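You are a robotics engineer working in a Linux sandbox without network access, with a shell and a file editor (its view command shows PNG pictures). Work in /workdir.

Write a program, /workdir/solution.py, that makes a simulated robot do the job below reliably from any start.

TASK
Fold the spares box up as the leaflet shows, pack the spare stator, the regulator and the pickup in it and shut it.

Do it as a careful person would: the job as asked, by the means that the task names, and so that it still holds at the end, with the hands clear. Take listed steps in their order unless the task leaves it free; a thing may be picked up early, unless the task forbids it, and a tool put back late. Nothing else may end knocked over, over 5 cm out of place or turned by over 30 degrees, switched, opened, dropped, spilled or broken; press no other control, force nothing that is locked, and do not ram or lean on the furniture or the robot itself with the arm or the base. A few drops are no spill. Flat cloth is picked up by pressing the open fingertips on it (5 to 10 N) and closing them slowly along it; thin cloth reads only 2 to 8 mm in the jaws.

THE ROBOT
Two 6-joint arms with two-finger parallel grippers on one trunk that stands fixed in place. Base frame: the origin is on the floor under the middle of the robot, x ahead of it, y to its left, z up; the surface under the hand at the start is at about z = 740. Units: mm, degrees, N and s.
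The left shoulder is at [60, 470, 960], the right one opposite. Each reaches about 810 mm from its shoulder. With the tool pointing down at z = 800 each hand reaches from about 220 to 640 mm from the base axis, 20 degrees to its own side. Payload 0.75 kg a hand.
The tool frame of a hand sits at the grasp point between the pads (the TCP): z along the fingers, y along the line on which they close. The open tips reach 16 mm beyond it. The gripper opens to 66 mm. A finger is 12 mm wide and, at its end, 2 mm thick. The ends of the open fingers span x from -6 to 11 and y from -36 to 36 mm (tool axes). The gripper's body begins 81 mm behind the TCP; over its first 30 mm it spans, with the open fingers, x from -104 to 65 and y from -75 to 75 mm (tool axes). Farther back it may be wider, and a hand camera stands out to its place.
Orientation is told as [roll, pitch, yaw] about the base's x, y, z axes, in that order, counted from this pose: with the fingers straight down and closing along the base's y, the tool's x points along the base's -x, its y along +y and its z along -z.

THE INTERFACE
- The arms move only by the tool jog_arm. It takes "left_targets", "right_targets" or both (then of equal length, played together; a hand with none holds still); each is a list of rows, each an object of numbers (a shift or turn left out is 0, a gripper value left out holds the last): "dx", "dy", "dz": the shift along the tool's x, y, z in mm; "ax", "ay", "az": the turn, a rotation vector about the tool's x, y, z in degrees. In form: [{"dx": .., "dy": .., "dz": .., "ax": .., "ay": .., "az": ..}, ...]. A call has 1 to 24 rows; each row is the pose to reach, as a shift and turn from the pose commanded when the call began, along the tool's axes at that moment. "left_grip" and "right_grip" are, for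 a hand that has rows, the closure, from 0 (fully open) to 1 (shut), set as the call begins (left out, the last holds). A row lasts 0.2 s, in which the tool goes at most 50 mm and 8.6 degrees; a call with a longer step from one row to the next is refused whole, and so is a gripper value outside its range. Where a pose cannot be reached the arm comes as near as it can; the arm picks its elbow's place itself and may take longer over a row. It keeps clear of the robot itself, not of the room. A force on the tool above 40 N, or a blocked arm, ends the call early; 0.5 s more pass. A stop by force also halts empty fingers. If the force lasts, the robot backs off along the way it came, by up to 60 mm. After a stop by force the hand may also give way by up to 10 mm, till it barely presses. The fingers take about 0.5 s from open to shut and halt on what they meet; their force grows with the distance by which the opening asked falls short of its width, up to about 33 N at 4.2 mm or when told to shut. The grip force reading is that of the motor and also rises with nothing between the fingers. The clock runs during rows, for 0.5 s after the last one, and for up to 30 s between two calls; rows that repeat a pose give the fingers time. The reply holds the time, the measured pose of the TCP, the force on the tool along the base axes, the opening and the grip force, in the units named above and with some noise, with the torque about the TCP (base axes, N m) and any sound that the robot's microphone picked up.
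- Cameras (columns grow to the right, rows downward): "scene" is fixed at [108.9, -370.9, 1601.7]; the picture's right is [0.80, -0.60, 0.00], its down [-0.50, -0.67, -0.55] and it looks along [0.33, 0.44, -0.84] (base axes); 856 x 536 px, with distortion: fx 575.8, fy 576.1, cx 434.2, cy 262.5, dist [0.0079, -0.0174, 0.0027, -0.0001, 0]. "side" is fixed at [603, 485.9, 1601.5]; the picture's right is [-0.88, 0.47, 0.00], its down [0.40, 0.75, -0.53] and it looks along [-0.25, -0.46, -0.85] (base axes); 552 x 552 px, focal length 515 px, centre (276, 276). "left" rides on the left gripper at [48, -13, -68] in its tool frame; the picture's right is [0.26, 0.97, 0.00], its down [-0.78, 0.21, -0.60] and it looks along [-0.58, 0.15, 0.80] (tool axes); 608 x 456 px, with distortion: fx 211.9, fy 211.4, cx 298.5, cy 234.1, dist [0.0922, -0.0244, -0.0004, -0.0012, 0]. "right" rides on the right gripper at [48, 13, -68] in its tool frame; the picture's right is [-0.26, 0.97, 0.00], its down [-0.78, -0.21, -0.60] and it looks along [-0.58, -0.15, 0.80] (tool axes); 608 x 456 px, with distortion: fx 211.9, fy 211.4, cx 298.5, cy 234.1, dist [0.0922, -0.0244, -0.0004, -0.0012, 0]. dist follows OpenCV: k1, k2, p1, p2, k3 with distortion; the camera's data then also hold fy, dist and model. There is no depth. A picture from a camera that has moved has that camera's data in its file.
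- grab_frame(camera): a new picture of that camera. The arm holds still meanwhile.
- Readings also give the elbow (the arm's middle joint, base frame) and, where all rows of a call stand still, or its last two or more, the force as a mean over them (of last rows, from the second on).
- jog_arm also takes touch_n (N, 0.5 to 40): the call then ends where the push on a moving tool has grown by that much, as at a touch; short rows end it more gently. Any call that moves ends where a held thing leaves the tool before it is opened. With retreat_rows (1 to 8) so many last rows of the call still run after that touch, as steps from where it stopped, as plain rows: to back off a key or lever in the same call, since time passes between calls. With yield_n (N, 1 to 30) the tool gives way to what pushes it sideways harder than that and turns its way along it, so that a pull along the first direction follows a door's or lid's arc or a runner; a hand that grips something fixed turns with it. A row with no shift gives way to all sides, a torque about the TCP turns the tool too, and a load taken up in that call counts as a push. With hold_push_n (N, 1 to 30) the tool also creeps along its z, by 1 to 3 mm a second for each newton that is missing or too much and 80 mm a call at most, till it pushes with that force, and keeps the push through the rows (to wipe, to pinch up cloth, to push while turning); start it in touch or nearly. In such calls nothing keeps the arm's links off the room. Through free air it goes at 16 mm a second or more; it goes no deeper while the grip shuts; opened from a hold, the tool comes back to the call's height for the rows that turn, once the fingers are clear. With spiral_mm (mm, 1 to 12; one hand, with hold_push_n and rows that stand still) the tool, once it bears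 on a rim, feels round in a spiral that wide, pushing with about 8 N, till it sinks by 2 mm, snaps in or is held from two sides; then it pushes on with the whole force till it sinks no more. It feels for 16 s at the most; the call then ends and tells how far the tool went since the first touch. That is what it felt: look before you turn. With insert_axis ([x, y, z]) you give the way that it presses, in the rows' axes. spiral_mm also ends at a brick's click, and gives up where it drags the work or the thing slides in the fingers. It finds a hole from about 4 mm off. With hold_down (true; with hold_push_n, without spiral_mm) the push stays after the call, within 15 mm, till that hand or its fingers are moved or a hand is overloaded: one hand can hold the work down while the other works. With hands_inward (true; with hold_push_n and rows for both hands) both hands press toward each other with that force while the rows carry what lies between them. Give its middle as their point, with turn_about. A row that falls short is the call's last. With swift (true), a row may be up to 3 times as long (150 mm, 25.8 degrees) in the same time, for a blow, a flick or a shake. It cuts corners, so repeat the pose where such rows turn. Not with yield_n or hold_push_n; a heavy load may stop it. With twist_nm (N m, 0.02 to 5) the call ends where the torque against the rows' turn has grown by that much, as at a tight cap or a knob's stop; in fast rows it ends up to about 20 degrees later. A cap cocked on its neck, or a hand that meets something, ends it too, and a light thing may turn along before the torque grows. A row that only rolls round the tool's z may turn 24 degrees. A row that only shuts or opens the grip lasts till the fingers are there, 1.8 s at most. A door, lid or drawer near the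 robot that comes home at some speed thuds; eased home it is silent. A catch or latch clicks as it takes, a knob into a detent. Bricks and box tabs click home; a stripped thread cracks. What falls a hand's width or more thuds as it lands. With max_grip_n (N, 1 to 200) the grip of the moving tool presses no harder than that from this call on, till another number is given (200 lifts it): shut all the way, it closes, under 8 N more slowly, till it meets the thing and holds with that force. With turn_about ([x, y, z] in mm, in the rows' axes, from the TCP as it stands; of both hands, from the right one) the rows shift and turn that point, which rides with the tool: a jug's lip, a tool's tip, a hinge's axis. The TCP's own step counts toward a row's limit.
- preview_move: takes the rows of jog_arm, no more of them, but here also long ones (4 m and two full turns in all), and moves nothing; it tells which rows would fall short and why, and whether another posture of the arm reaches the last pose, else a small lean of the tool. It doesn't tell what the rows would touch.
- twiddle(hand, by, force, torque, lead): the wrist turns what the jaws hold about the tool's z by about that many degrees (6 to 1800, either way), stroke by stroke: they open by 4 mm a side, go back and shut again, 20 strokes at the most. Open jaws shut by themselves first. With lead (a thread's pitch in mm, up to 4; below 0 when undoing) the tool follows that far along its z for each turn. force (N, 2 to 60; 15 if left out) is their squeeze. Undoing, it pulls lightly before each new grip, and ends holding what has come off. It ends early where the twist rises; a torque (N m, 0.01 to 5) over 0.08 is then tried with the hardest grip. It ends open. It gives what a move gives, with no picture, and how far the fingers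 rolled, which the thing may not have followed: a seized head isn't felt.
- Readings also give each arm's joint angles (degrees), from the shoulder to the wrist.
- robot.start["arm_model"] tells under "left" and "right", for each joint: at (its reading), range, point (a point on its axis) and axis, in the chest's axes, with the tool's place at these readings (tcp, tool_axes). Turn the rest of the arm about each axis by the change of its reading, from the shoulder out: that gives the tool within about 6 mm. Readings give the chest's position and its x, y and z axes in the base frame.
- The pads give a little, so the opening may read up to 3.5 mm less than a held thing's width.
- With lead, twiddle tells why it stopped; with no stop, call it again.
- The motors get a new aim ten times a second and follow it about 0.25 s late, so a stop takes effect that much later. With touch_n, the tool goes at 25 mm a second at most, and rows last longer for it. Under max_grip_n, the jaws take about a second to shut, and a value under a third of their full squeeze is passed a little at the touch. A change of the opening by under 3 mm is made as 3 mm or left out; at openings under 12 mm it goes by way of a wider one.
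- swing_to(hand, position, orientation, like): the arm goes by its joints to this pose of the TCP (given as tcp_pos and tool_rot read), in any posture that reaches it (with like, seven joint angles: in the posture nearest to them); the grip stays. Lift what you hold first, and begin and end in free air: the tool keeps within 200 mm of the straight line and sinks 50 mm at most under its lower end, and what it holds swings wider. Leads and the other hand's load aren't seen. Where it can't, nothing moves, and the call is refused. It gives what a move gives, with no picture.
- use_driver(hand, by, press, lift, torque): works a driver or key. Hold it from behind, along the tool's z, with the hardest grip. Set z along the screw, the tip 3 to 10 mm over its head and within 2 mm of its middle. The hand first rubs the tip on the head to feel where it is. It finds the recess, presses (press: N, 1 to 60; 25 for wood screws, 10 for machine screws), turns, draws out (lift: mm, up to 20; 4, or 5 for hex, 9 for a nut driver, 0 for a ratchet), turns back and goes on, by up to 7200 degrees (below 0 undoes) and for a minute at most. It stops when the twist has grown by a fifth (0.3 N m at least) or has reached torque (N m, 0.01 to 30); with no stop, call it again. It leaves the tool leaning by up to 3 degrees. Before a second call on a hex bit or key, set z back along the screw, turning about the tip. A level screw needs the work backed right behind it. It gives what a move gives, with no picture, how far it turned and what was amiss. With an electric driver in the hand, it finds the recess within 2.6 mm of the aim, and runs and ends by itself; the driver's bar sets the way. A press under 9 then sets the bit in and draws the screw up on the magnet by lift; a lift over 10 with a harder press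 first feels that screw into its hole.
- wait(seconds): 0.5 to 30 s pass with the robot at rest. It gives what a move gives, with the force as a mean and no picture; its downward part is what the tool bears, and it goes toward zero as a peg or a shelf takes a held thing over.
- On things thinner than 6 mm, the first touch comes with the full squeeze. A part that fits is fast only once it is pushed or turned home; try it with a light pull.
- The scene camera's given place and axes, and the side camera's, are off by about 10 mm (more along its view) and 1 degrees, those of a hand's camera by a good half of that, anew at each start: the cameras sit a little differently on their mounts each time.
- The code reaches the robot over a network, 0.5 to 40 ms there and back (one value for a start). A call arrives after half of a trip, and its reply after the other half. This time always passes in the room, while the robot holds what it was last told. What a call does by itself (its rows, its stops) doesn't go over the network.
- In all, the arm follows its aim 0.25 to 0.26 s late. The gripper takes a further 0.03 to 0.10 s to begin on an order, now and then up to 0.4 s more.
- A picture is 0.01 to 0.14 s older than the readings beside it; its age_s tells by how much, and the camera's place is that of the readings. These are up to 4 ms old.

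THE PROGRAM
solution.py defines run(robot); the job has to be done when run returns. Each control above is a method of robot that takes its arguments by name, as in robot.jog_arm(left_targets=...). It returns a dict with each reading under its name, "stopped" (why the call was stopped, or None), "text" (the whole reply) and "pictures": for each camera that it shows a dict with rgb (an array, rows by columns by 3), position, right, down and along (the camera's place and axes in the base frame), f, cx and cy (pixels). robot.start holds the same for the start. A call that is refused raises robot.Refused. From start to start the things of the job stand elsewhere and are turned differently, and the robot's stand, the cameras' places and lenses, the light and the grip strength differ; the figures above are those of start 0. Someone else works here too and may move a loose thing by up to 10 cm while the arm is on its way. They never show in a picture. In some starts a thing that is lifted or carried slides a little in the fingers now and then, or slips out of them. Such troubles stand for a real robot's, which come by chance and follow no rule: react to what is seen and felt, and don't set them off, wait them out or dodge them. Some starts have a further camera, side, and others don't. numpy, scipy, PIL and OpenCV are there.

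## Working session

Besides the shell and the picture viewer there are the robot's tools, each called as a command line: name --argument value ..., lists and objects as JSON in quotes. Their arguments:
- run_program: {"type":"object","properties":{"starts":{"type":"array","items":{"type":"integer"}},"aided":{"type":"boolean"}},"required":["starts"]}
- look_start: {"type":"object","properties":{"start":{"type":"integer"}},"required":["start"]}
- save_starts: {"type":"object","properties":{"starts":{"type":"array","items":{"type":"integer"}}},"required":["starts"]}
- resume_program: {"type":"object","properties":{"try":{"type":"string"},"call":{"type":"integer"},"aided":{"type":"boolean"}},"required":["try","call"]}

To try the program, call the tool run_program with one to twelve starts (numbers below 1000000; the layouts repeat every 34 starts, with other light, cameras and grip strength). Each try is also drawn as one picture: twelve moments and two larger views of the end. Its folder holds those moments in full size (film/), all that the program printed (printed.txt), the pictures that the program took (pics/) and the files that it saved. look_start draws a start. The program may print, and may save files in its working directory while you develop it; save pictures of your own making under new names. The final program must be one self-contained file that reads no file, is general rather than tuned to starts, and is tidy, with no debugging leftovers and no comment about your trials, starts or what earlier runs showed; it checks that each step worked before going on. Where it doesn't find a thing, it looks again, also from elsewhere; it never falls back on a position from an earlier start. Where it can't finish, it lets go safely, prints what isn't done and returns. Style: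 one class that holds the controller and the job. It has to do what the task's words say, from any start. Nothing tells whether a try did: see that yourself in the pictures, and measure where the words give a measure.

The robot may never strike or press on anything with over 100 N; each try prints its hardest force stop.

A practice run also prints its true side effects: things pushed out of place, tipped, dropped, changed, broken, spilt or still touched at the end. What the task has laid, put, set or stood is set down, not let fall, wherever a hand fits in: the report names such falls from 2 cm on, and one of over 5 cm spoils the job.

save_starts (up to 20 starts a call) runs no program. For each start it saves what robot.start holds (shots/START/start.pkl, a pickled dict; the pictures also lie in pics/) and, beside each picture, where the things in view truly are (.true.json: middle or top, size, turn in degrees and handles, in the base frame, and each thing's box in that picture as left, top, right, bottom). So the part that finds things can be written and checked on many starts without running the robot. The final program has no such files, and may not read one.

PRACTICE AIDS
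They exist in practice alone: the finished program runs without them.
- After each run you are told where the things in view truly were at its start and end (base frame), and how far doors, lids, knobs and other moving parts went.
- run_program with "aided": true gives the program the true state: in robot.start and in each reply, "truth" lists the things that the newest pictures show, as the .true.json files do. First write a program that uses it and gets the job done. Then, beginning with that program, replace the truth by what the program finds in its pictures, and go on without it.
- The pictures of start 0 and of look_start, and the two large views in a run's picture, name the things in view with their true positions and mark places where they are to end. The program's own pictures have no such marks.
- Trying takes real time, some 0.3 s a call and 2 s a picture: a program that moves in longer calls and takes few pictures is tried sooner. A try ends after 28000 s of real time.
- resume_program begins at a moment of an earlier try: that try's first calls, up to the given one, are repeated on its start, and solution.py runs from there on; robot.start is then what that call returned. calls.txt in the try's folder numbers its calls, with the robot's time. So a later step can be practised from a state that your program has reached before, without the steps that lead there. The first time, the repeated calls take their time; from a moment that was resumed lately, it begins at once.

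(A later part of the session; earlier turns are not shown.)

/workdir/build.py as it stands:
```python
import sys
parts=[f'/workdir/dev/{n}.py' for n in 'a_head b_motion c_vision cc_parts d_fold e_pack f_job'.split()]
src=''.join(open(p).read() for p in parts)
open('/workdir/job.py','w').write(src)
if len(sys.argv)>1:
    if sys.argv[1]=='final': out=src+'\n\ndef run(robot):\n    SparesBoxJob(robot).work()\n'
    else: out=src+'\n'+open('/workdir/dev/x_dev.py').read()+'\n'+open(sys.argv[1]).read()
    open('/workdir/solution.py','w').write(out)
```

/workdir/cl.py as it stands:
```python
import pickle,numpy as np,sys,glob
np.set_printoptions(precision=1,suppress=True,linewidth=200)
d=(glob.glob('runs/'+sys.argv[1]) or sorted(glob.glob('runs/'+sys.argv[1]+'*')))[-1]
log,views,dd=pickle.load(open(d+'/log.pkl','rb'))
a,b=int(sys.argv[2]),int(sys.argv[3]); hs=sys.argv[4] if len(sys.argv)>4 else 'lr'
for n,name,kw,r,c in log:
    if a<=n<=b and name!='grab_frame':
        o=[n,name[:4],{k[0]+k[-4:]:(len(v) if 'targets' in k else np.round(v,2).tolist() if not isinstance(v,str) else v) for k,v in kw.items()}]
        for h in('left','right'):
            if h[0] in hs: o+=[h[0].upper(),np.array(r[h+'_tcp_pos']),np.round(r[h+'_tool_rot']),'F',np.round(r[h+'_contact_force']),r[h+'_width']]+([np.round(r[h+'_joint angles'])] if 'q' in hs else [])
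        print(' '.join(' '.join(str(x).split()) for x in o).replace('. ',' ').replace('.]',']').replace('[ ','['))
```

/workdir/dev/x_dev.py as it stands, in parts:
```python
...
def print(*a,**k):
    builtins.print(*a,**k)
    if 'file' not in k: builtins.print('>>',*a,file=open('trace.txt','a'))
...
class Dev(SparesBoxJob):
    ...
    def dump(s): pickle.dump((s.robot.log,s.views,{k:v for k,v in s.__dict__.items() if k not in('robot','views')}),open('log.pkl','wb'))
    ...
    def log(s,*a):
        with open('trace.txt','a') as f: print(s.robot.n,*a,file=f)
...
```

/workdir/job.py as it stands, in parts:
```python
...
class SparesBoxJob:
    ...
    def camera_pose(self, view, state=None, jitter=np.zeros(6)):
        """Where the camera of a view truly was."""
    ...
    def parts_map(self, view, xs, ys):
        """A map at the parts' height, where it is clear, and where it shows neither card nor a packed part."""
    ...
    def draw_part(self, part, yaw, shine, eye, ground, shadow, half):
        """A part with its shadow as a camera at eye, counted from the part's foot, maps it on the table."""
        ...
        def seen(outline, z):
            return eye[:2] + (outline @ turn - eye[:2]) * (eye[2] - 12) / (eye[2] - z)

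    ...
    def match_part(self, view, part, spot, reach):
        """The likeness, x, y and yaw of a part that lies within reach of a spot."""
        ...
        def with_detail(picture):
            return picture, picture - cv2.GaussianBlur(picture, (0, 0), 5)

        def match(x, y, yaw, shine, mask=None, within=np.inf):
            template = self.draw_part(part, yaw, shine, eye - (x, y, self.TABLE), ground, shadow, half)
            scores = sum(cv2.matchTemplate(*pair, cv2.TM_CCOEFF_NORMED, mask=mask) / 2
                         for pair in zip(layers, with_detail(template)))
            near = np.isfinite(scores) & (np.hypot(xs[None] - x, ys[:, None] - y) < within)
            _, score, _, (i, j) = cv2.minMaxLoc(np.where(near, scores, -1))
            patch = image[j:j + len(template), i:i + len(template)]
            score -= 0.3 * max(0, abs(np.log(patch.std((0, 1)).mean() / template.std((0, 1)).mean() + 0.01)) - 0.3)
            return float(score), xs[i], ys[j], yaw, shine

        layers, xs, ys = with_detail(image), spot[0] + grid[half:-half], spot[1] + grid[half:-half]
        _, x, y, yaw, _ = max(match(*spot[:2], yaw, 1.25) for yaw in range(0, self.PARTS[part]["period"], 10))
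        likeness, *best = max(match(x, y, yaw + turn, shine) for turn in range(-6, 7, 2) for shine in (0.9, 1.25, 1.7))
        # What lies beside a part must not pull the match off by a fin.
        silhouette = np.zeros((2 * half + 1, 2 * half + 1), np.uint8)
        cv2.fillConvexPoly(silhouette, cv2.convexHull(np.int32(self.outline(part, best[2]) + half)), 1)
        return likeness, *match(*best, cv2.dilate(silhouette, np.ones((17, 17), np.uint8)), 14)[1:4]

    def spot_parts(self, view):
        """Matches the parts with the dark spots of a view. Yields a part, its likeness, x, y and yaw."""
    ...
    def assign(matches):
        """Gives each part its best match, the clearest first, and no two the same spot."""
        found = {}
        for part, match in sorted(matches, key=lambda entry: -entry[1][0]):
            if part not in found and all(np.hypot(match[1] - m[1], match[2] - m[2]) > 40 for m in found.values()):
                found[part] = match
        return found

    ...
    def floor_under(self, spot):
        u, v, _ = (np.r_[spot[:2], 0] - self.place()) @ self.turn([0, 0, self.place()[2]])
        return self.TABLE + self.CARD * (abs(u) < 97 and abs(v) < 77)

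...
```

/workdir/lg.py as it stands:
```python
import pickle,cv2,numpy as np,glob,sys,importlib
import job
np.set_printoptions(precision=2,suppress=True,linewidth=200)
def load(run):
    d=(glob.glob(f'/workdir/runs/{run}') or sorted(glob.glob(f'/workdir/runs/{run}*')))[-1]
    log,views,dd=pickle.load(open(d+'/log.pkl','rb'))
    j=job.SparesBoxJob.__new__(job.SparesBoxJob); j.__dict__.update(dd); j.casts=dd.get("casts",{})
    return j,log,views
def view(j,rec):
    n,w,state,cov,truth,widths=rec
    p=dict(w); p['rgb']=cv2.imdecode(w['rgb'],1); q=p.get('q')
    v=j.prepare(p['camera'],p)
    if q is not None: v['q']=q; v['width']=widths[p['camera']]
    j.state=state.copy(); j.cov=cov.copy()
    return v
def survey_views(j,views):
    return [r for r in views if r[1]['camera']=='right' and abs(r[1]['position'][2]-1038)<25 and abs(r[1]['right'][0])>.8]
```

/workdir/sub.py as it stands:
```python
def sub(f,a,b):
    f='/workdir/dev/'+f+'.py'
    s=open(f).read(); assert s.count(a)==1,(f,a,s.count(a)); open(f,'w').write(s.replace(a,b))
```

```bash
cd /workdir; for r in 087_start254 087_start268; do n=$(grep -n LETGO runs/$r/trace.txt | head -1 | cut -d: -f1); sed -n "$((n-14)),$((n))p" runs/$r/trace.txt | sed -E 's/ +/ /g' | cut -c1-170; echo; done
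```

```text
233 bear:959<drag:991 r tip [24.7 -6.6 6.4] miss [ 0. 0.9 -0.2] F [4. 7. 6.] w 65.7
234 bear:962<drag:991 r tip [24.5 -7.5 6.2] miss [0.2 1.9 0. ] F [ 4. 9. 16.] w 65.5
235 drag:1001<shift:1134 r tip [ 56.3 -27.4 6.8] miss [-4.5 3.4 -0.6] F [-8. 0. 17.] w 66.0
236 drag:1001<shift:1134 r tip [12.8 -0.2 6.6] miss [ 3.6 -0.7 -0.5] F [ 6. -1. 9.] w 65.4
237 bear:959<drag:1008 r tip [20.4 -4.1 6.5] miss [ 4.1 -3.7 0. ] F [2. 4. 7.] w 66.0
238 bear:962<drag:1008 r tip [19.9 -5.6 6.5] miss [ 4.6 -2.2 0.1] F [ 4. 7. 14.] w 65.5
242 L drag:1009<shift:1134 4 737 0.79 [407. 27.1 2.6] [398.0, 28.0] 3.0 
243 bear:959<fold_flap:1542 r tip [23. -9.1 6.8] miss [ 1.7 1.9 -0.3] F [ 9. 8. 17.] w 64.9
244 bear:962<fold_flap:1542 r tip [22.5 -9.3 6.7] miss [ 2.2 2.1 -0.1] F [ 3. 2. 28.] w 64.4
249 L start_flap:1029<fold_flap:1544 2 231 0.92 [404.6 25.3 2.6] [396.0, 25.0] 3.0 
250 touch_down:946<start_flap:1030 l tip [-120.1 23.1 16.3] miss [-0.8 -0.8 -0.2] F [-2. 3. 2.] w 65.8
251 touch_down:949<start_flap:1030 l tip [-121.1 24.5 7.4] miss [ 0.2 -2.2 0.6] F [-4. 7. 9.] w 65.9
252 # ['stops so far: 1, the hardest at 40 N', 'stopped in row 3 (right hand): the force on the tool passed its limit at 40 N (the readings are from after the stop); the 
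>> Trying to raise the near side: stopped in row 3 (right hand): the force on the tool passed its limit at 40 N (the readings are from after the stop); the commanded pose
252 LETGO None

150 bear:962<fold_flap:1542 r tip [27.3 -2.6 6.3] miss [1.7 1.7 0.4] F [12. 13. 27.] w 63.8
155 L start_flap:1029<fold_flap:1544 2 199 0.9 [405. 25.1 4.7] [401.0, 26.0] 5.0 
156 touch_down:946<start_flap:1030 l tip [-121.4 23.3 15.2] miss [ 0.6 -1. 0.9] F [-1. 3. 2.] w 65.7
158 touch_down:949<start_flap:1030 l tip [-120.7 23.2 7.5] miss [-0.1 -0.9 0.6] F [-2. 4. 7.] w 65.8
159 start_flap:1035<fold_flap:1544 l tip [-116. 22.7 8. ] miss [ 0.1 -0.3 -0.4] F [-14. 4. 11.] w 65.9
160 start_flap:1039<fold_flap:1544 l tip [-115.8 22.8 8. ] miss [-0.1 -0.4 -0.4] F [-14. 4. 4.] w 65.9
162 start_flap:1042<fold_flap:1544 l tip [-104. 23. 40.] miss [ 1. -0.7 3.4] F [-11. 0. 0.] w 65.9
163 start_flap:1044<fold_flap:1544 l tip [-120.5 22.1 52.9] miss [-0.3 0.3 0.9] F [ 0. -1. 1.] w 65.7
167 L fold_flap:1545<fold_side:1567 4 692 0.74 [405.4 23.9 4.5] [401.0, 24.0] 5.0 side-=13/14
168 bear:959<fold_flap:1542 r tip [26.1 -2.6 6.8] miss [ 2.3 2. -0.3] F [10. 9. 20.] w 64.0
169 bear:962<fold_flap:1542 r tip [26.1 -2.8 6.7] miss [ 2.4 2.2 -0.2] F [ 9. 9. 27.] w 63.8
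172 raise_flap:1071<fold_flap:1547 l tip [-123. 24.7 7.8] miss [ 2.5 -2.4 0.7] F [-1. 6. 8.] w 65.7
173 # ['stops so far: 1, the hardest at 40 N', 'stopped in row 4 (right hand): the force on the tool passed its limit at 40 N (the readings are from after the stop); the 
>> Trying to raise the near side: stopped in row 4 (right hand): the force on the tool passed its limit at 40 N (the readings are from after the stop); the commanded pose
173 LETGO None
```

```bash
cd /workdir; for r in 087_start240 087_start268 087_start270; do echo $r; grep -E "^[0-9]+ (P|S|LETGO|=====) " runs/$r/trace.txt | grep -B4 -A6 LETGO | grep -v "raise\|fold\|turn" | sed -E 's/ +/ /g' | cut -c1-200; done
```

```text
087_start240
40 S stator 0.86 [ 471. -204.] err 2,0,0 tilt 0 | pickup 0.83 [ 272. -275.] err 3,-3,0 tilt 0 | regulator 0.79 [ 349. -164.] err 1,-2,0 tilt 0
41 ===== 2 move the pickup out of the way ('pickup',) 81.7 03:06
41 ===== 3 move the stator out of the way ('stator',) 81.7 03:06
47 P stator 0.80 [ 467. -205.] err 6,5,0 tilt 0
50 LETGO None
63 P stator 0.26 [ 439. -233.] err 35,16,13 tilt 0
63 LETGO None
82 S stator 0.86 [ 406. -250.] err 2,-1,1 tilt 0 | pickup 0.84 [ 272. -275.] err 3,-3,0 tilt 0 | regulator 0.77 [ 350. -163.] err 2,-1,0 tilt 0
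83 ===== 4 move the regulator out of the way ('regulator',) 152.9 04:19
87 P regulator 0.79 [ 348. -162.] err 0,0,0 tilt 0
087_start268
49 ===== 3 move the pickup out of the way ('pickup',) 109.3 03:45
49 ===== 4 move the regulator out of the way ('regulator',) 109.3 03:45
173 LETGO None
333 ===== 11 roll the front wall over and lock it () 515.7 10:05
--
605 ===== 16 pack the stator ('stator',) 880.3 15:43
625 P stator 0.80 [ 504. -375.] err 4,-3,-1 tilt 0
630 LETGO None
643 P stator 0.36 [ 464. -344.] err 18,-1,-12 tilt 0
643 LETGO None
662 S stator 0.87 [ 451. -344.] err 5,-1,2 tilt 0 | pickup 0.86 [ 340. -369.] err 3,-1,-2 tilt 0 | regulator 0.71 [ 296. -233.] err 2,2,-1 tilt 0
669 P stator 0.80 [ 448. -345.] err 2,-2,0 tilt 0
688 P stator 0.62 [350. -83.] err 2,-2,-2 tilt 0
688 ===== 17 pack the regulator ('regulator',) 1011.4 17:59
696 P regulator 0.62 [ 297. -234.] err 3,1,-1 tilt 0
712 P regulator 0.65 [436. -68.] err 4,-1,0 tilt 0
087_start270
552 ===== 16 pack the stator ('stator',) 763.3 14:17
558 P stator 0.81 [ 481. -275.] err 9,4,-2 tilt 0
562 LETGO None
575 P stator 0.33 [ 496. -315.] err 27,17,10 tilt 0
575 LETGO None
594 S stator 0.87 [ 479. -331.] err 10,1,1 tilt 0 | pickup 0.86 [ 326. -377.] err 10,1,0 tilt 0 | regulator 0.54 [ 326. -229.] err 9,1,-1 tilt 0
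602 S stator 0.87 [ 479. -331.] err 10,1,1 tilt 0 | pickup 0.86 [ 326. -377.] err 10,1,0 tilt 0 | regulator 0.54 [ 326. -229.] err 9,1,-1 tilt 0
614 S stator 0.87 [ 479. -331.] err 10,1,1 tilt 0 | pickup 0.86 [ 326. -377.] err 10,1,0 tilt 0 | regulator 0.54 [ 326. -229.] err 9,1,-1 tilt 0
614 LETGO None
646 S stator 0.87 [ 480. -331.] err 11,1,1 tilt 0 | pickup 0.83 [ 326. -377.] err 10,1,0 tilt 0 | regulator 0.54 [597. -63.] err 280,167,1 tilt 0
654 S stator 0.88 [ 479. -332.] err 10,0,1 tilt 0 | pickup 0.84 [ 326. -378.] err 10,0,2 tilt 0 | regulator 0.60 [ 334. -236.] err 17,-6,-1 tilt 0
666 S stator 0.88 [ 479. -332.] err 10,0,1 tilt 0 | pickup 0.86 [ 326. -377.] err 10,1,2 tilt 0 | regulator 0.60 [ 334. -236.] err 17,-6,-1 tilt 0
673 P stator 0.83 [ 478. -332.] err 9,0,-1 tilt 0
691 P stator 0.64 [347. -83.] err 7,-1,-1 tilt 0
691 ===== 17 pack the regulator ('regulator',) 1115.1 21:26
```

```bash
cd /workdir; python3 cl.py 087_start254 243 253 | cut -c1-220; python3 cl.py 087_start268 168 174 | cut -c1-220; cat pv.py; grep -E "^[0-9]+ (P|S) " runs/087_start270/trace.txt | head -3 | cut -c1-200;  grep -E "^[0-9]+ (P) reg" runs/087_start270/trace.txt
```

```text
243 jog_ {'rgets': 2} L [332.9 303.4 931.1] [6 3 96] F [0 0 -0] 23.7 R [423.9 16.6 764.3] [-4 -26 99] F [8 8 17] 64.9
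244 jog_ {'rgets': 2} L [332.9 303.4 931.1] [6 3 96] F [0 -0 -0] 23.7 R [423.4 16.4 764.2] [-4 -26 99] F [3 3 28] 64.4
245 jog_ {'lgets': 12} L [276.8 64.9 842.9] [1 19 95] F [-2 3 1] 23.7 R [423.4 16.4 764.1] [-4 -25 99] F [5 3 29] 64.5
246 jog_ {'lgets': 2} L [276.6 65 807.3] [0 20 95] F [1 -1 1] 23.7 R [423.3 16.4 764.1] [-4 -25 100] F [4 4 29] 64.5
247 jog_ {'lgets': 1, 'lgrip': 0.0} L [277.2 65.6 806.2] [0 20 95] F [0 -1 1] 65.8 R [423.3 16.4 764 ] [-4 -25 100] F [4 4 29] 64.5
250 jog_ {'lgets': 5} L [283.9 65.6 768.3] [-0 19 96] F [-2 2 2] 65.8 R [423.2 16.4 764 ] [-4 -25 100] F [5 4 29] 64.5
251 jog_ {'lgets': 2} L [282.9 66.6 759.8] [0 19 96] F [-4 7 9] 65.9 R [423.3 16.3 764 ] [-4 -25 100] F [4 3 29] 64.5
252 jog_ {'lgets': 3} L [289 66.5 760.5] [0 19 95] F [-0 -1 1] 65.9 R [424.1 15.8 764.7] [-4 -26 99] F [-0 -2 2] 65.8
253 jog_ {'lgets': 6} L [285.5 81.2 831 ] [-1 20 94] F [3 -2 -2] 65.8 R [424.3 15.7 764.9] [-4 -26 99] F [-1 -0 2] 65.9
168 jog_ {'rgets': 2} L [280.8 51.3 807.5] [-5 20 89] F [0 -0 1] 65.7 R [430.3 17.7 761.7] [-2 -28 98] F [9 9 20] 64.0
169 jog_ {'rgets': 2} L [280.6 51.4 807.4] [-5 20 89] F [0 -0 1] 65.7 R [430.3 17.5 761.6] [-2 -28 98] F [8 10 27] 63.8
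170 jog_ {'lgets': 1, 'lgrip': 0.0} L [280.5 51.4 807.2] [-5 20 89] F [0 -1 1] 65.7 R [430.3 17.5 761.6] [-2 -28 98] F [9 10 28] 63.8
171 jog_ {'lgets': 2} L [282 52.1 772.1] [-5 20 96] F [2 -0 2] 65.7 R [430.2 17.4 761.6] [-2 -28 98] F [8 10 29] 63.8
172 jog_ {'lgets': 3} L [279.4 53.8 763 ] [-6 19 95] F [-2 6 8] 65.7 R [430.2 17.3 761.6] [-2 -28 98] F [8 10 28] 63.8
173 jog_ {'lgets': 4} L [288 52.4 763.4] [-6 19 95] F [-0 -0 1] 65.9 R [430.9 16.4 762.1] [-2 -28 98] F [0 -1 3] 65.2
174 jog_ {'lgets': 6} L [281.6 66.7 831.9] [-6 21 95] F [2 -3 -2] 65.7 R [430.7 16.4 762.4] [-2 -28 98] F [-1 -2 0] 65.5
from lg import *
# pv.py RUN part call... : view with the matched part's outline and the map
j,log,views=load(sys.argv[1]); part=sys.argv[2]; ims=[]
for n in map(int,sys.argv[3:]):
    k=[i for i,r in enumerate(views) if r[0]<=n][-1]; r=views[k]; v=view(j,r); im=v['rgb'][:,:,::-1].copy()
    t=r[4][{'stator':'spare stator'}.get(part,part)]
    m=j.match_part(v,part,np.r_[t['centre'][:2],0],40); print(r[0],m,t['centre'],t['yaw'],t.get('size'))
    eye=j.camera_pose(v)
    im=cv2.resize(im,None,fx=2,fy=2,interpolation=cv2.INTER_CUBIC)
    for (x,y,yaw),col in (((m[1],m[2],m[3]),(0,0,255)),((*t['centre'][:2],t['yaw']),(0,255,0))):
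        for o,f,top,*_ in j.solids(part)[:2]:
            P=o@j.turn([0,0,-yaw])[:2,:2]+(x,y)
            for z in (f,top):
                px=j.project(v,eye,np.c_[P,np.full(len(P),j.floor_under((x,y))+z)])*2+.5
                cv2.polylines(im,[np.round(px).astype(np.int32)],True,col,1)
    c=px.mean(0).astype(int); c=np.clip(c,(300,250),(im.shape[1]-300,im.shape[0]-250))
    ims.append(im[c[1]-250:c[1]+250,c[0]-300:c[0]+300])
cv2.imwrite('m.png',np.hstack(ims))
40 S stator 0.88 [ 480. -270.] err 7,1,0 tilt 0 | pickup 0.84 [ 324. -376.] err 8,2,0 tilt 0 | regulator 0.79 [ 324. -230.] err 7,0,1 tilt 0
558 P stator 0.81 [ 481. -275.] err 9,4,-2 tilt 0
575 P stator 0.33 [ 496. -315.] err 27,17,10 tilt 0
699 P regulator 0.56 [ 326. -230.] err 9,0,-1 tilt 0
715 P regulator 0.73 [436. -66.] err 8,-0,1 tilt 0
```

```bash
cd /workdir; cat > t43.py <<'P'
import pickle,glob,numpy as np,re,sys
np.set_printoptions(precision=0,suppress=True,linewidth=200)
S={}
for d in sorted(sum([glob.glob(f'runs/{p}*') for p in sys.argv[1:]],[])):
    try: log=pickle.load(open(d+'/log.pkl','rb'))[0]
    except Exception: continue
    marks=[(int(m[1]),int(m[2])) for m in re.finditer(r'^(\d+) ===== (\d+)',open(d+'/trace.txt').read(),re.M)]+[(10**6,99)]
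    for (a,k),(b,_) in zip(marks,marks[1:]):
        for h in('left','right'):
            F=[np.array(r[h+'_contact_force']) for n,name,kw,r,c in log if a<n<=b and h+'_contact_force' in r]
            if F:
                f=max(F,key=np.linalg.norm); S.setdefault((k,h),[]).append(np.r_[np.linalg.norm(f),f])
for k,v in sorted(S.items()):
    v=np.array(v)
    if v[:,0].max()>25: print(k,len(v),'median',np.median(v,0),'top',np.sort(v[:,0])[-8:])
P
python3 t43.py 083 085 087
```

```text
(5, 'left') 30 median [25.  9. -7. 22.] top [26. 26. 27. 27. 27. 28. 28. 39.]
(5, 'right') 30 median [31. -4. -0. 30.] top [32. 32. 32. 33. 33. 33. 33. 33.]
(6, 'left') 30 median [ 31. -11.  12.  25.] top [32. 33. 33. 33. 34. 34. 34. 35.]
(6, 'right') 30 median [32.  7.  8. 30.] top [33. 34. 34. 34. 34. 34. 35. 36.]
(7, 'left') 30 median [ 8.  4. -7. -2.] top [ 9.  9. 10. 10. 10. 10. 12. 34.]
(7, 'right') 30 median [29.  4.  4. 28.] top [31. 31. 31. 32. 32. 32. 32. 33.]
(11, 'left') 30 median [31. -1.  5. 30.] top [31. 32. 32. 32. 33. 33. 33. 33.]
(12, 'left') 30 median [21. -4. 17. 12.] top [23. 23. 24. 24. 24. 24. 25. 26.]
(12, 'right') 30 median [31.  2.  0. 30.] top [31. 32. 32. 32. 32. 33. 33. 35.]
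(13, 'right') 30 median [31. -4.  1. 30.] top [32. 32. 32. 32. 32. 32. 32. 33.]
(14, 'left') 30 median [ 20. -14.   8.  12.] top [22. 22. 22. 22. 25. 27. 30. 36.]
(14, 'right') 30 median [32.  6.  8. 30.] top [33. 33. 33. 33. 33. 34. 34. 34.]
(15, 'right') 30 median [30.  4.  5. 29.] top [31. 31. 31. 31. 31. 31. 31. 32.]
```

```bash
cd /workdir; python3 pv.py 087_start270 regulator 699; cat ov.py | head -30
```

```text
699 (0.5700259804725647, np.float64(326.0), np.float64(-230.0), 176) [317.0, -230.0, 751.0] 177.0 [56.0, 58.0, 22.0]
from lg import *
# ov.py RUN n1 n2 ... : views with the model's edges (state at the time of the next view)
j,log,views=load(sys.argv[1]); ims=[]
W=int(sys.argv[2])
for n in map(int,sys.argv[3:]):
    k=[i for i,r in enumerate(views) if r[0]<=n][-1]; r=views[k]; v=view(j,r); im=v['rgb'][:,:,::-1].copy()
    eye=j.camera_pose(v); P,_=j.place_marks(j.marks,j.state); px=j.project(v,eye,P); ok=(P-eye[0])@eye[1][:,2]>20
    for p in px[ok][::2]:
        if 0<=p[0]<im.shape[1] and 0<=p[1]<im.shape[0]: im[int(p[1]),int(p[0])]=(0,0,255)
    if v['camera'] not in j.HANDS:
        c=np.clip(px[ok].mean(0).astype(int),(160,120),(im.shape[1]-160,im.shape[0]-120)); im=im[c[1]-120:c[1]+120,c[0]-160:c[0]+160]
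    im=cv2.resize(im,(W,W*3//4),interpolation=cv2.INTER_CUBIC); cv2.putText(im,f"{r[0]} {v['camera']}",(3,16),0,.55,(0,255,255),2); ims.append(im)
c=2 if len(ims) in(2,4) else min(3,len(ims))
ims+=[0*ims[0]]*(-len(ims)%c)
cv2.imwrite('m.png',np.vstack([np.hstack(ims[i:i+c]) for i in range(0,len(ims),c)]))
```

View /workdir/m.png

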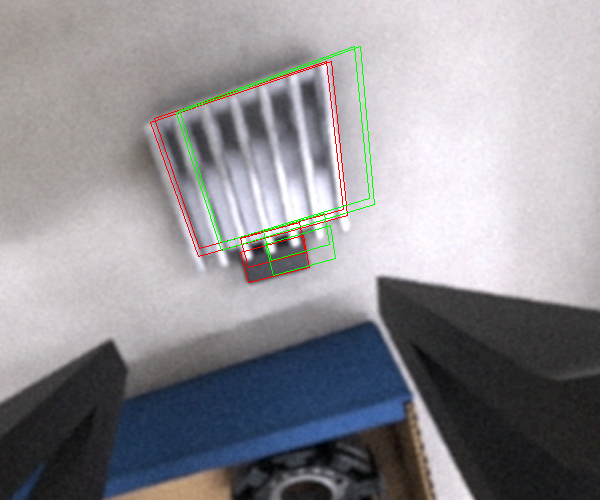

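```bash
cd /workdir; cat > t44.py <<'P'
# collect close views and survey views with true part places
from lg import *
import re,glob,os
out=[]
for d in sorted(glob.glob('runs/08[357]*')):
    d=os.path.basename(d)
    try: j,log,views=load(d)
    except Exception as e: continue
    j.casts={}; seen=set()
    for r in views:
        if r[1]['camera'] not in seen: seen.add(r[1]['camera']); view(j,r)
    T=open(f'runs/{d}/trace.txt').read()
    for m in re.finditer(r'^(\d+) P (\w+) ([\d.]+) .* err (\S+),(\S+),(\S+) tilt (\d+)',T,re.M):
        out.append((d,int(m[1]),m[2],float(m[3]),'P',np.hypot(float(m[4]),float(m[5]))))
    for m in re.finditer(r'^(\d+) S (.*)',T,re.M):
        for k in re.finditer(r'(\w+) ([\d.]+) \[.*?err (\S+),(\S+),',m[2]): out.append((d,int(m[1]),k[1],float(k[2]),'S',np.hypot(float(k[3]),float(k[4]))))
for part in('stator','regulator','pickup'):
    for kind in 'PS':
        v=sorted([o for o in out if o[2]==part and o[4]==kind and o[5]<14],key=lambda o:o[3])
        print(part,kind,len(v),'median',v[len(v)//2][3],[(o[0][-3:],o[1],o[3]) for o in v[:9]])
P
python3 t44.py
```

```text
stator P 88 median 0.76 [('221', 722, 0.29), ('221', 60, 0.33), ('221', 698, 0.34), ('258', 711, 0.57), ('254', 764, 0.58), ('118', 753, 0.59), ('246', 650, 0.59), ('250', 796, 0.59), ('262', 671, 0.59)]
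stator S 54 median 0.86 [('221', 685, 0.63), ('103', 40, 0.81), ('118', 731, 0.81), ('246', 40, 0.81), ('110', 40, 0.82), ('221', 717, 0.83), ('258', 40, 0.83), ('266', 40, 0.83), ('111', 40, 0.84)]
regulator P 76 median 0.77 [('270', 699, 0.56), ('246', 45, 0.57), ('250', 822, 0.6), ('110', 45, 0.61), ('114', 1025, 0.62), ('268', 696, 0.62), ('240', 702, 0.65), ('268', 712, 0.65), ('246', 673, 0.66)]
regulator S 52 median 0.83 [('270', 594, 0.54), ('270', 602, 0.54), ('270', 614, 0.54), ('102', 40, 0.62), ('102', 48, 0.62), ('234', 40, 0.65), ('132', 40, 0.68), ('268', 40, 0.68), ('234', 673, 0.69)]
pickup P 78 median 0.83 [('105', 736, 0.51), ('122', 795, 0.59), ('105', 762, 0.6), ('234', 756, 0.62), ('135', 803, 0.63), ('224', 748, 0.64), ('214', 906, 0.65), ('250', 845, 0.65), ('258', 758, 0.65)]
pickup S 63 median 0.86 [('115', 40, 0.75), ('266', 775, 0.77), ('105', 755, 0.78), ('118', 731, 0.78), ('254', 794, 0.81), ('266', 40, 0.81), ('243', 40, 0.82), ('135', 40, 0.83), ('135', 85, 0.83)]
```

```bash
cd /workdir; cat > t45.py <<'P'
from lg import *
import re,glob,os
# dataset of regulator close views + survey views
D=[]
for d in sorted(glob.glob('runs/08[357]*')):
    d=os.path.basename(d)
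    try: j,log,views=load(d)
    except Exception as e: continue
    j.casts={}; seen=set()
    for r in views:
        if r[1]['camera'] not in seen: seen.add(r[1]['camera']); view(j,r)
    T=open(f'runs/{d}/trace.txt').read()
    ns={int(m[1]):m[2] for m in re.finditer(r'^(\d+) P (\w+)',T,re.M)}
    recs=[(ns[r[0]],r) for r in views if r[0] in ns]+[('S',r) for r in views if r[1]['camera']=='right' and abs(r[1]['position'][2]-1038)<25 and abs(r[1]['right'][0])>.8 and r[0]>30][:8]
    dd={k:v for k,v in j.__dict__.items() if k not in('reading',)}; dd['reading']={k:v for k,v in j.reading.items() if k not in('pictures','truth')}
    pickle.dump((dd,recs),open(f'/tmp/ds_{d}.pkl','wb'))
P
python3 t45.py; ls /tmp/ds_* | wc -l; du -sh /tmp/ds_087_start270.pkl; cat > t46.py <<'P'
from lg import *
rows=[]
for d,n in (('087_start270',699),('087_start246',45),('083_start110',45),('087_start268',696),('087_start240',702),('087_start270',587),('083_start102',37),('087_start240',87)):
    dd,recs=pickle.load(open(f'/tmp/ds_{d}.pkl','rb')); j=job.SparesBoxJob.__new__(job.SparesBoxJob); j.__dict__.update(dd); j.packed=set()
    r=min(recs,key=lambda r:abs(r[1][0]-n))[1]; v=view(j,r); t=r[4]['regulator']
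    m=j.match_part(v,'regulator',np.r_[t['centre'][:2],0],40); print(d,r[0],np.round(m,2))
    g=np.arange(-50,51.); im,valid,plain=j.parts_map(v,m[1]+g,m[2]+g)
    ground=np.median(im[plain & (im.mean(2) >= np.median(im[plain].mean(1)))], axis=0)
    T=j.draw_part('regulator',m[3],1.25,j.camera_pose(v)[0]-(m[1],m[2],740),ground,.5,50)
    rows.append(np.vstack([im,T]))
cv2.imwrite('m.png',cv2.resize(np.clip(np.hstack(rows)[:,:,::-1]*220,0,255).astype(np.uint8),None,fx=2,fy=2))
P
python3 t46.py
```

```text
30
7.3M	/tmp/ds_087_start270.pkl
087_start270 699 [   0.57  326.   -230.    176.  ]
087_start246 45 [   0.57  377.   -119.     -2.  ]
083_start110 45 [   0.61  379.   -119.     -2.  ]
087_start268 696 [   0.62  297.   -234.     -2.  ]
087_start240 702 [  0.66 442.   -64.   272.  ]
087_start270 588 [   0.  317. -230.    0.]
083_start102 36 [   0.66  300.   -237.    190.  ]
087_start240 87 [   0.78  348.   -162.    334.  ]
```

View /workdir/m.png

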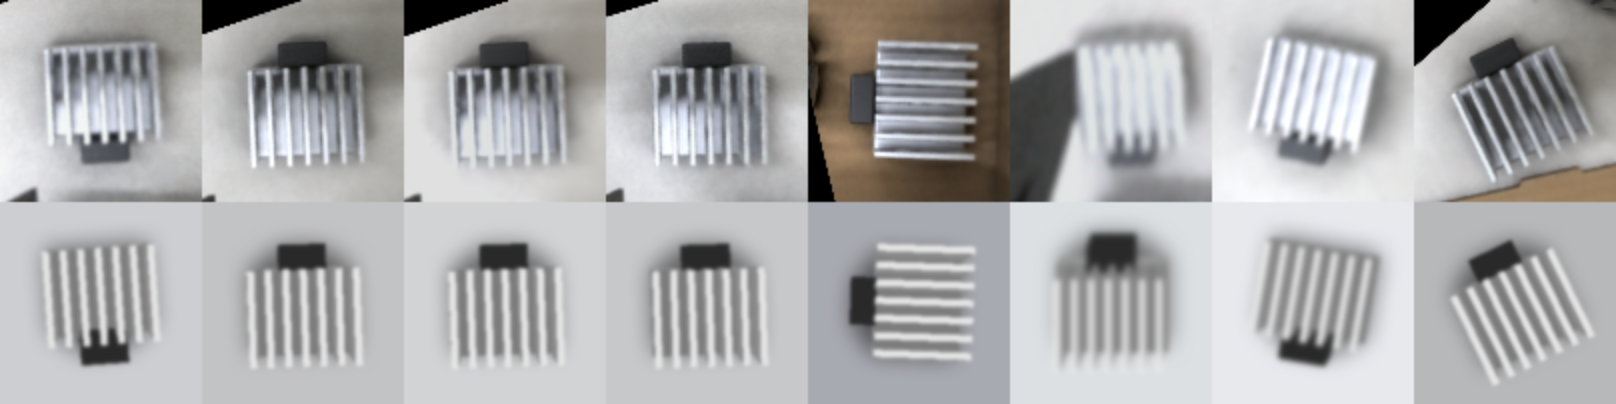

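```bash
cd /workdir; cat > t47.py <<'P'
from lg import *
import glob,time,os
src=open('job.py').read()
OLD="return picture, picture - cv2.GaussianBlur(picture, (0, 0), 5)"
V={'cur':[],
'lcn':[(OLD,"d = picture - cv2.GaussianBlur(picture, (0, 0), 4)\n            return picture, d / np.sqrt(cv2.GaussianBlur(d * d, (0, 0), 4) + 0.004)")],
's3':[(OLD,"return picture, picture - cv2.GaussianBlur(picture, (0, 0), 3)")],
'sh':[("(0.9, 1.25, 1.7)","(0.9, 1.25, 1.7, 2.2)")],
'w':[("cv2.matchTemplate(*pair, cv2.TM_CCOEFF_NORMED, mask=mask) / 2\n                         for pair in zip(layers, with_detail(template)))","cv2.matchTemplate(*pair, cv2.TM_CCOEFF_NORMED, mask=mask) * w\n                         for *pair, w in zip(layers, with_detail(template), (.3, .7)))")],
}
V.update(eval(os.environ.get('V','{}')))
names=sys.argv[2].split(','); C={}
for k in names:
    s=src
    for kk in k.split('+'):
        for a,b in V[kk]: assert a in s,a; s=s.replace(a,b)
    g={}; exec(s,g); C[k]=g['SparesBoxJob']
res=[]
files=sorted(glob.glob('/tmp/ds_*.pkl'))[int(sys.argv[1])::2]
cv2.setNumThreads(1)
for f in files:
    dd,recs=pickle.load(open(f,'rb')); J={}
    for k in names: J[k]=C[k].__new__(C[k]); J[k].__dict__.update(dd); J[k].packed=set()
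    j=J[names[0]]
    for kind,r in recs:
        v=view(j,r)
        for k in names: J[k].state=j.state
        T={p:r[4].get({'stator':'spare stator'}.get(p,p)) for p in j.PARTS}
        if kind!='S':
            t=T[kind]
            if t and t['call']>=r[0] and t['tilt']<5:
                inbox=j.floor_under(t['centre'])>740
                if inbox and kind!='stator': continue
                res.append((f[8:-4],r[0],kind,'P'+'b'*inbox,[J[k].match_part(v,kind,np.r_[t['centre'][:2],0],40) for k in names],t))
        elif r[0]<45:
            spots=[]; real=j.match_part; j.match_part=lambda v,p,s,re:spots.append((p,s)); list(j.spot_parts(v)); del j.match_part
            for p,s in spots:
                if p=='regulator' or os.environ.get('ALL'): res.append((f[8:-4],r[0],p,'S',[J[k].match_part(v,p,s,24) for k in names],T[p]))
pickle.dump((names,res),open(f'/tmp/res{sys.argv[1]}.pkl','wb'))
P
cat > t48.py <<'P'
import pickle,numpy as np
np.set_printoptions(precision=2,suppress=True,linewidth=200)
names,a=pickle.load(open('/tmp/res0.pkl','rb')); a+=pickle.load(open('/tmp/res1.pkl','rb'))[1]
for part in('stator','regulator','pickup'):
  for i,k in enumerate(names):
    o=[];
    for kind in('P','Pb','S'):
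        R=[r for r in a if r[2]==part and r[3]==kind]
        if not R: continue
        ok=lambda r:r[5] and np.hypot(r[4][i][1]-r[5]['centre'][0],r[4][i][2]-r[5]['centre'][1])<16
        if kind=='S':
            best={}
            for r in R:
                if ok(r): best[r[0]]=max(best.get(r[0],0),r[4][i][0])
            far=[r[4][i][0] for r in R if not r[5] or np.hypot(r[4][i][1]-r[5]['centre'][0],r[4][i][2]-r[5]['centre'][1])>40]
            o+=['S',np.sort(list(best.values()))[:4],'neg',np.sort(far)[-4:]]
        else:
            v=np.sort([r[4][i][0] for r in R if ok(r)]); p={'stator':45,'regulator':360,'pickup':180}[part]
            o+=[kind,v[:5],'med %.2f'%np.median(v),'bad',sum(not ok(r) or abs((r[4][i][3]-r[5]['yaw']+p/2)%p-p/2)>15 for r in R)]
    print(part[:3],k,*o)
P
time (python3 t47.py 0 cur,lcn,s3,sh,w & python3 t47.py 1 cur,lcn,s3,sh,w; wait); python3 t48.py
```

```text
Traceback (most recent call last):
  File "/workdir/t47.py", line 34, in <module>
    res.append((f[8:-4],r[0],kind,'P'+'b'*inbox,[J[k].match_part(v,kind,np.r_[t['centre'][:2],0],40) for k in names],t))
                                      ~~~^~~~~~
TypeError: can't multiply sequence by non-int of type 'numpy.bool'
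Traceback (most recent call last):
  File "/workdir/t47.py", line 34, in <module>
    res.append((f[8:-4],r[0],kind,'P'+'b'*inbox,[J[k].match_part(v,kind,np.r_[t['centre'][:2],0],40) for k in names],t))
                                      ~~~^~~~~~
TypeError: can't multiply sequence by non-int of type 'numpy.bool'

real	0m0.797s
user	0m1.392s
sys	0m0.092s
Traceback (most recent call last):
  File "/workdir/t48.py", line 3, in <module>
    names,a=pickle.load(open('/tmp/res0.pkl','rb')); a+=pickle.load(open('/tmp/res1.pkl','rb'))[1]
                        ~~~~^^^^^^^^^^^^^^^^^^^^^^
FileNotFoundError: [Errno 2] No such file or directory: '/tmp/res0.pkl'
```

```bash
cd /workdir; sed -i "s/'b'\*inbox/'b'*int(inbox)/" t47.py; time (python3 t47.py 0 cur,lcn,s3,sh,w & python3 t47.py 1 cur,lcn,s3,sh,w; wait); python3 t48.py
```

```text
Still running in the background as job /tmp/bash_jobs.1000/7859250af46a (pid 14979).
```

```bash
cat /tmp/bash_jobs.1000/7859250af46a/stdout /tmp/bash_jobs.1000/7859250af46a/stderr
```

```text
sta cur P [0. 0. 0. 0. 0.] med 0.79 bad 2 Pb [0.57 0.57 0.59 0.59 0.59] med 0.61 bad 0
sta lcn P [0. 0. 0. 0. 0.] med 0.75 bad 2 Pb [0.51 0.51 0.53 0.53 0.54] med 0.56 bad 0
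sta s3 P [0. 0. 0. 0. 0.] med 0.74 bad 2 Pb [0.51 0.52 0.54 0.54 0.54] med 0.55 bad 0
sta sh P [0. 0. 0. 0. 0.] med 0.79 bad 2 Pb [0.59 0.6  0.6  0.6  0.6 ] med 0.61 bad 0
sta w P [0. 0. 0. 0. 0.] med 0.74 bad 2 Pb [0.54 0.54 0.55 0.56 0.56] med 0.57 bad 0
reg cur P [0.   0.57 0.57 0.61 0.62] med 0.81 bad 1 S [0.   0.63 0.65 0.68] neg [0.59 0.6  0.6  0.62]
reg lcn P [0.   0.55 0.56 0.59 0.61] med 0.79 bad 1 S [0.   0.66 0.68 0.69] neg [0.55 0.55 0.56 0.56]
reg s3 P [0.   0.56 0.56 0.6  0.62] med 0.80 bad 1 S [0.   0.64 0.67 0.69] neg [0.56 0.57 0.57 0.58]
reg sh P [0.   0.57 0.57 0.61 0.62] med 0.81 bad 1 S [0.   0.63 0.65 0.68] neg [0.59 0.6  0.6  0.62]
reg w P [0.   0.57 0.6  0.6  0.61] med 0.79 bad 1 S [0.   0.63 0.65 0.66] neg [0.52 0.52 0.52 0.52]
pic cur P [0.6  0.62 0.69 0.7  0.81] med 0.87 bad 0
pic lcn P [0.64 0.66 0.7  0.74 0.77] med 0.84 bad 0
pic s3 P [0.54 0.55 0.63 0.64 0.75] med 0.81 bad 1
pic sh P [0.6  0.62 0.7  0.7  0.81] med 0.87 bad 0
pic w P [0.51 0.55 0.61 0.62 0.77] med 0.84 bad 0

real	13m30.446s
user	26m12.394s
sys	0m0.938s
```

```bash
cd /workdir; cat > /tmp/e.py <<'P'
from sub import sub
sub('e_pack','''        """Looks over the table with the right hand's camera until the loose parts are found. Returns the views."""''','''        """Looks over the table with the right hand's camera until no part is missing. Returns the views."""''')
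sub('e_pack','''        views, matches, wanted = [], [], [part for part in self.PARTS if part not in self.packed]
''','''        views, matches = [], []
''')
sub('e_pack','''            found = self.assign(matches)
            if all(part in found and found[part][0] > enough for part in wanted):
                self.places.update({part: np.array(found[part][1:]) for part in wanted})
''','''            found = {part: np.array(place) for part, (likeness, *place) in self.assign(matches).items()
                     if likeness > enough and part not in self.packed}
            if all(part in found or part in self.places for part in self.PARTS):
                self.places.update(found)
''')
sub('e_pack','''        if likeness < (0.46 if self.floor_under(place) > self.TABLE else 0.56):''','''        if likeness < 0.46:''')
P
PYTHONPATH=. python3 /tmp/e.py; python3 build.py; cat > t49.py <<'P'
import glob,re,sys,collections
C=collections.defaultdict(list)
for d in sorted(sum([glob.glob(f'runs/{p}*') for p in sys.argv[1:]],[])):
    try: T=open(d+'/trace.txt').read()
    except Exception: continue
    for m in re.finditer(r'^\d+ ===== (\d+)(.*?)(?=^\d+ =====|\Z)',T,re.M|re.S):
        k=int(m[1]); b=m[2]
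        c=(len(re.findall(r'L start_flap',b)),len(re.findall(r'L fold_flap:\d+<',b))-len(re.findall(r'L start_flap',b)) if k in(5,6,12,13,14) else len(re.findall(r'L fold_ear',b)))
        C[k].append((c,d[5:8]+'_'+d[14:]))
for k in (5,6,7,8,9,10,11,12,13,14,15):
    n=collections.Counter(c for c,_ in C[k]); top=n.most_common(1)[0][0]
    print(k,dict(n),[d for c,d in C[k] if c!=top][:8])
P
python3 t49.py 083 085 087; n=$(grep -n LETGO runs/087_start246/trace.txt | head -1 | cut -d: -f1); sed -n "$((n-8)),$((n+8))p" runs/087_start246/trace.txt | sed -E 's/ +/ /g' | cut -c1-170
```

```text
5 {(1, 1): 29, (1, 7): 1} ['085_214']
6 {(1, 1): 28, (2, 0): 1, (1, 2): 1} ['087_254', '087_266']
7 {(0, 1): 26, (0, 2): 3, (0, 3): 1} ['083_135', '085_207', '085_210', '085_224']
8 {(0, 1): 30} []
9 {(0, 1): 27, (0, 2): 3} ['083_103', '083_114', '085_214']
10 {(0, 1): 27, (0, 3): 1, (0, 5): 1, (0, 2): 1} ['083_103', '083_114', '083_122']
11 {(1, 0): 30} []
12 {(1, 1): 28, (2, 1): 2} ['083_114', '087_269']
13 {(1, 1): 30} []
14 {(1, 1): 29, (1, 0): 1} ['083_122']
15 {(1, 0): 30} []
725 close_lid:1502<shut:1661 l tip [-2. 48.1 46.2] miss [ 1.9 0.5 -0.1] F [-3. 9. 9.] w 65.1
726 close_lid:1502<shut:1661 l tip [-1.8 47.8 46.7] miss [ 1.6 0.8 -1.1] F [-3. 10. 16.] w 64.9
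727 close_lid:1502<shut:1661 l tip [-3.5 46.5 45.8] miss [3.4 2.4 1.5] F [ 6. -7. -1.] w 65.7
728 close_lid:1502<shut:1661 l tip [-6.1 46.4 50.8] miss [6. 3.7 0.9] F [ 5. -4. -2.] w 65.9
729 close_lid:1503<shut:1661 l tip [-1.3 61.3 50.6] miss [1.1 0.9 1.1] F [ 4. -6. -2.] w 65.5
730 close_lid:1504<shut:1661 l tip [ -0.1 132.2 56.5] miss [0. 0.3 0.4] F [ 3. -3. -2.] w 65.5
743 L shut:1667<attempt:1701 FAILED 4 118 0.25 [387.7 -84.6 1.1] [390.0, -87.0] 1.0 back=88/87 lid=90/91
>> Trying to shut the box: the box isn't seen where it was.
743 LETGO None
749 L search:915<relocate:938 4 154 0.3 [390.1 -87.4 0.9] [390.0, -87.0] 1.0 back=87/87 lid=99/91
749 L search:915<relocate:938 4 197 0.36 [390.1 -87.5 0.9] [390.0, -87.0] 1.0 back=87/87 lid=95/91
758 L shut:1667<attempt:1701 4 210 0.38 [390.1 -87.4 0.9] [390.0, -87.0] 1.0 back=87/87 lid=94/91
>> DONE 758
```

```bash
cd /workdir; grep -h "L shut" runs/08[357]*/trace.txt | awk '{print ($4=="FAILED")? $6"/"$7 : $5"/"$6}' | tr '\n' ' '; sed -n 137,215p dev/c_vision.py; python3 ov.py 087_start246 500 740 741 742 743
```

```text
241/0.43 224/0.47 229/0.46 211/0.49 195/0.5 247/0.54 174/0.52 224/0.39 223/0.43 304/0.52 265/0.48 331/0.53 161/0.43 249/0.48 144/0.25 146/0.33 170/0.41 321/0.56 280/0.58 118/0.25 210/0.38 250/0.5 168/0.41 177/0.42 208/0.61 356/0.62 148/0.3 245/0.46 225/0.48 156/0.35 
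    def find_edges(self, view, state, jitter, reach):
        """Matches the model's visible colour edges to the picture, searching up to reach mm to both sides."""
        eye = self.camera_pose(view, state, jitter)
        points, tangents = self.place_marks(self.marks, state)
        pixel = self.project(view, eye, points)
        depth = (points - eye[0]) @ eye[1][:, 2]
        along = self.project(view, eye, points + tangents) - pixel
        size = np.linalg.norm(along, axis=1) + 1e-9
        keep = (depth > 25) & np.all((pixel > 4) & (pixel < np.array(view["warm"].shape[::-1]) - 5), 1)
        keep &= size * depth / view["f"] > 0.15
        index = np.flatnonzero(keep)
        pixel, depth = pixel[index], depth[index]
        normal = along[index, ::-1] * (1, -1) / size[index, None]
        if not len(index):
            return index, pixel, normal, depth, 0
        probes = pixel[:, None] + normal[:, None] * np.array([-3, -0.3, 0.3, 3])[:, None]
        label, far = self.cast(self.panel_frames(state), eye[0], self.rays(view, eye, probes))
        label, far = label.reshape(-1, 4), far.reshape(-1, 4)
        keep = (label[:, 0] == label[:, 1]) & (label[:, 2] == label[:, 3]) & (label[:, 1] != label[:, 2])
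        keep &= far[:, 1:3].min(1) > depth - 4
        index, pixel, normal, depth, label = index[keep], pixel[keep], normal[keep], depth[keep], label[keep]
        if not len(index):
            return index, pixel, normal, depth, 0
        limit = np.clip(reach * view["f"] / depth, 2.5, 45)[:, None]
        steps = np.arange(-np.ceil(limit.max()) - 3, np.ceil(limit.max()) + 3.1, 0.5)
        line = pixel[:, None] + normal[:, None] * steps[:, None]
        warm, light = self.sample(view["warm"], line), self.sample(view["light"], line)
        plausible = {1: (warm > 0.07) & (light > 0.1), 0: (np.abs(warm) < 0.08) & (light > 0.42), -1: warm < -0.09}
        before, after = (sum((label[:, k] == key)[:, None] & mask for key, mask in plausible.items()) for k in (1, 2))
        rise = (warm[:, 8:-4] + warm[:, 10:-2] - warm[:, 2:-10] - warm[:, 4:-8]) / 2
        steps = steps[6:-6]
        score = rise * np.sign(label[:, 2] - label[:, 1])[:, None]
        gated = score * before[:, :-12] * after[:, 12:] * (np.abs(steps) <= limit) * (1 - 0.4 * np.abs(steps) / limit)
        best = gated.argmax(1)
        peak = score[np.arange(len(best)), best][:, None]
        weight = np.clip(score - 0.6 * peak, 0, None) * (np.abs(np.arange(len(steps)) - best[:, None]) < 6)
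        shift = (weight * steps).sum(1) / (weight.sum(1) + 1e-9)
        found = gated.max(1) > 0.025
        open_to_view = (light[:, len(light[0]) // 2 - 6] > 0.25) | (light[:, len(light[0]) // 2 + 6] > 0.25) | found
        return (index[found], (pixel + normal * shift[:, None])[found], normal[found], depth[found],
                int(open_to_view.sum()))

    def fit(self, views, reaches=(12, 8, 5, 3, 2, 1.5), guess=None):
        """Refines the state on the views. Returns it with its covariance and the edges that agree."""
        n = len(self.state)
        jitters = np.tile([0.7, 0.7, 0.7, 0.25, 0.25, 0.25], len(views))
        prior = np.zeros((n + len(jitters),) * 2)
        prior[:n, :n] = np.linalg.inv(self.cov)
        prior[n:, n:] = np.diag(jitters ** -2.0)
        mean = np.r_[self.state, 0 * jitters]
        x = np.r_[self.state if guess is None else guess, 0 * jitters]
        for reach in reaches:
            terms = []
            for k, view in enumerate(views):
                own = np.arange(n + 6 * k, n + 6 * k + 6)
                index, target, normal, depth, seen = self.find_edges(view, x[:n], x[own], reach)
                terms.append((view, own, self.marks[index], target, normal, depth, seen))
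            agree = np.zeros(len(self.PANELS))
            for repeat in range(2):
                info, pull = prior.copy(), prior @ (mean - x)
                for view, own, marks, target, normal, depth, _ in terms:
                    if len(marks) < 6:
                        continue
                    eye, points = self.camera_pose(view, x[:n], x[own]), self.place_marks(marks, x[:n])[0]
                    miss = np.sum((self.project(view, eye, points) - target) * normal, 1)
                    J = np.zeros((len(miss), len(x)))
                    for j in np.r_[self.slot[view["camera"]], own, self.slot["box"], self.slot["creases"]]:
                        y = x.copy()
                        y[j] += 0.05
                        if self.slot["box"][0] <= j < n:
                            moved = self.project(view, eye, self.place_marks(marks, y[:n])[0])
                        else:
                            moved = self.project(view, self.camera_pose(view, y[:n], y[own]), points)
                        J[:, j] = (np.sum((moved - target) * normal, 1) - miss) / 0.05
                    pixels_per_mm = view["f"] / depth
                    scale = np.maximum(0.7, 0.3 * reach * pixels_per_mm)
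                    weight = 1 / (1 + (miss / scale) ** 2) ** 2 / (1.0 + pixels_per_mm ** 2)
                    info += J.T @ (J * weight[:, None])
```

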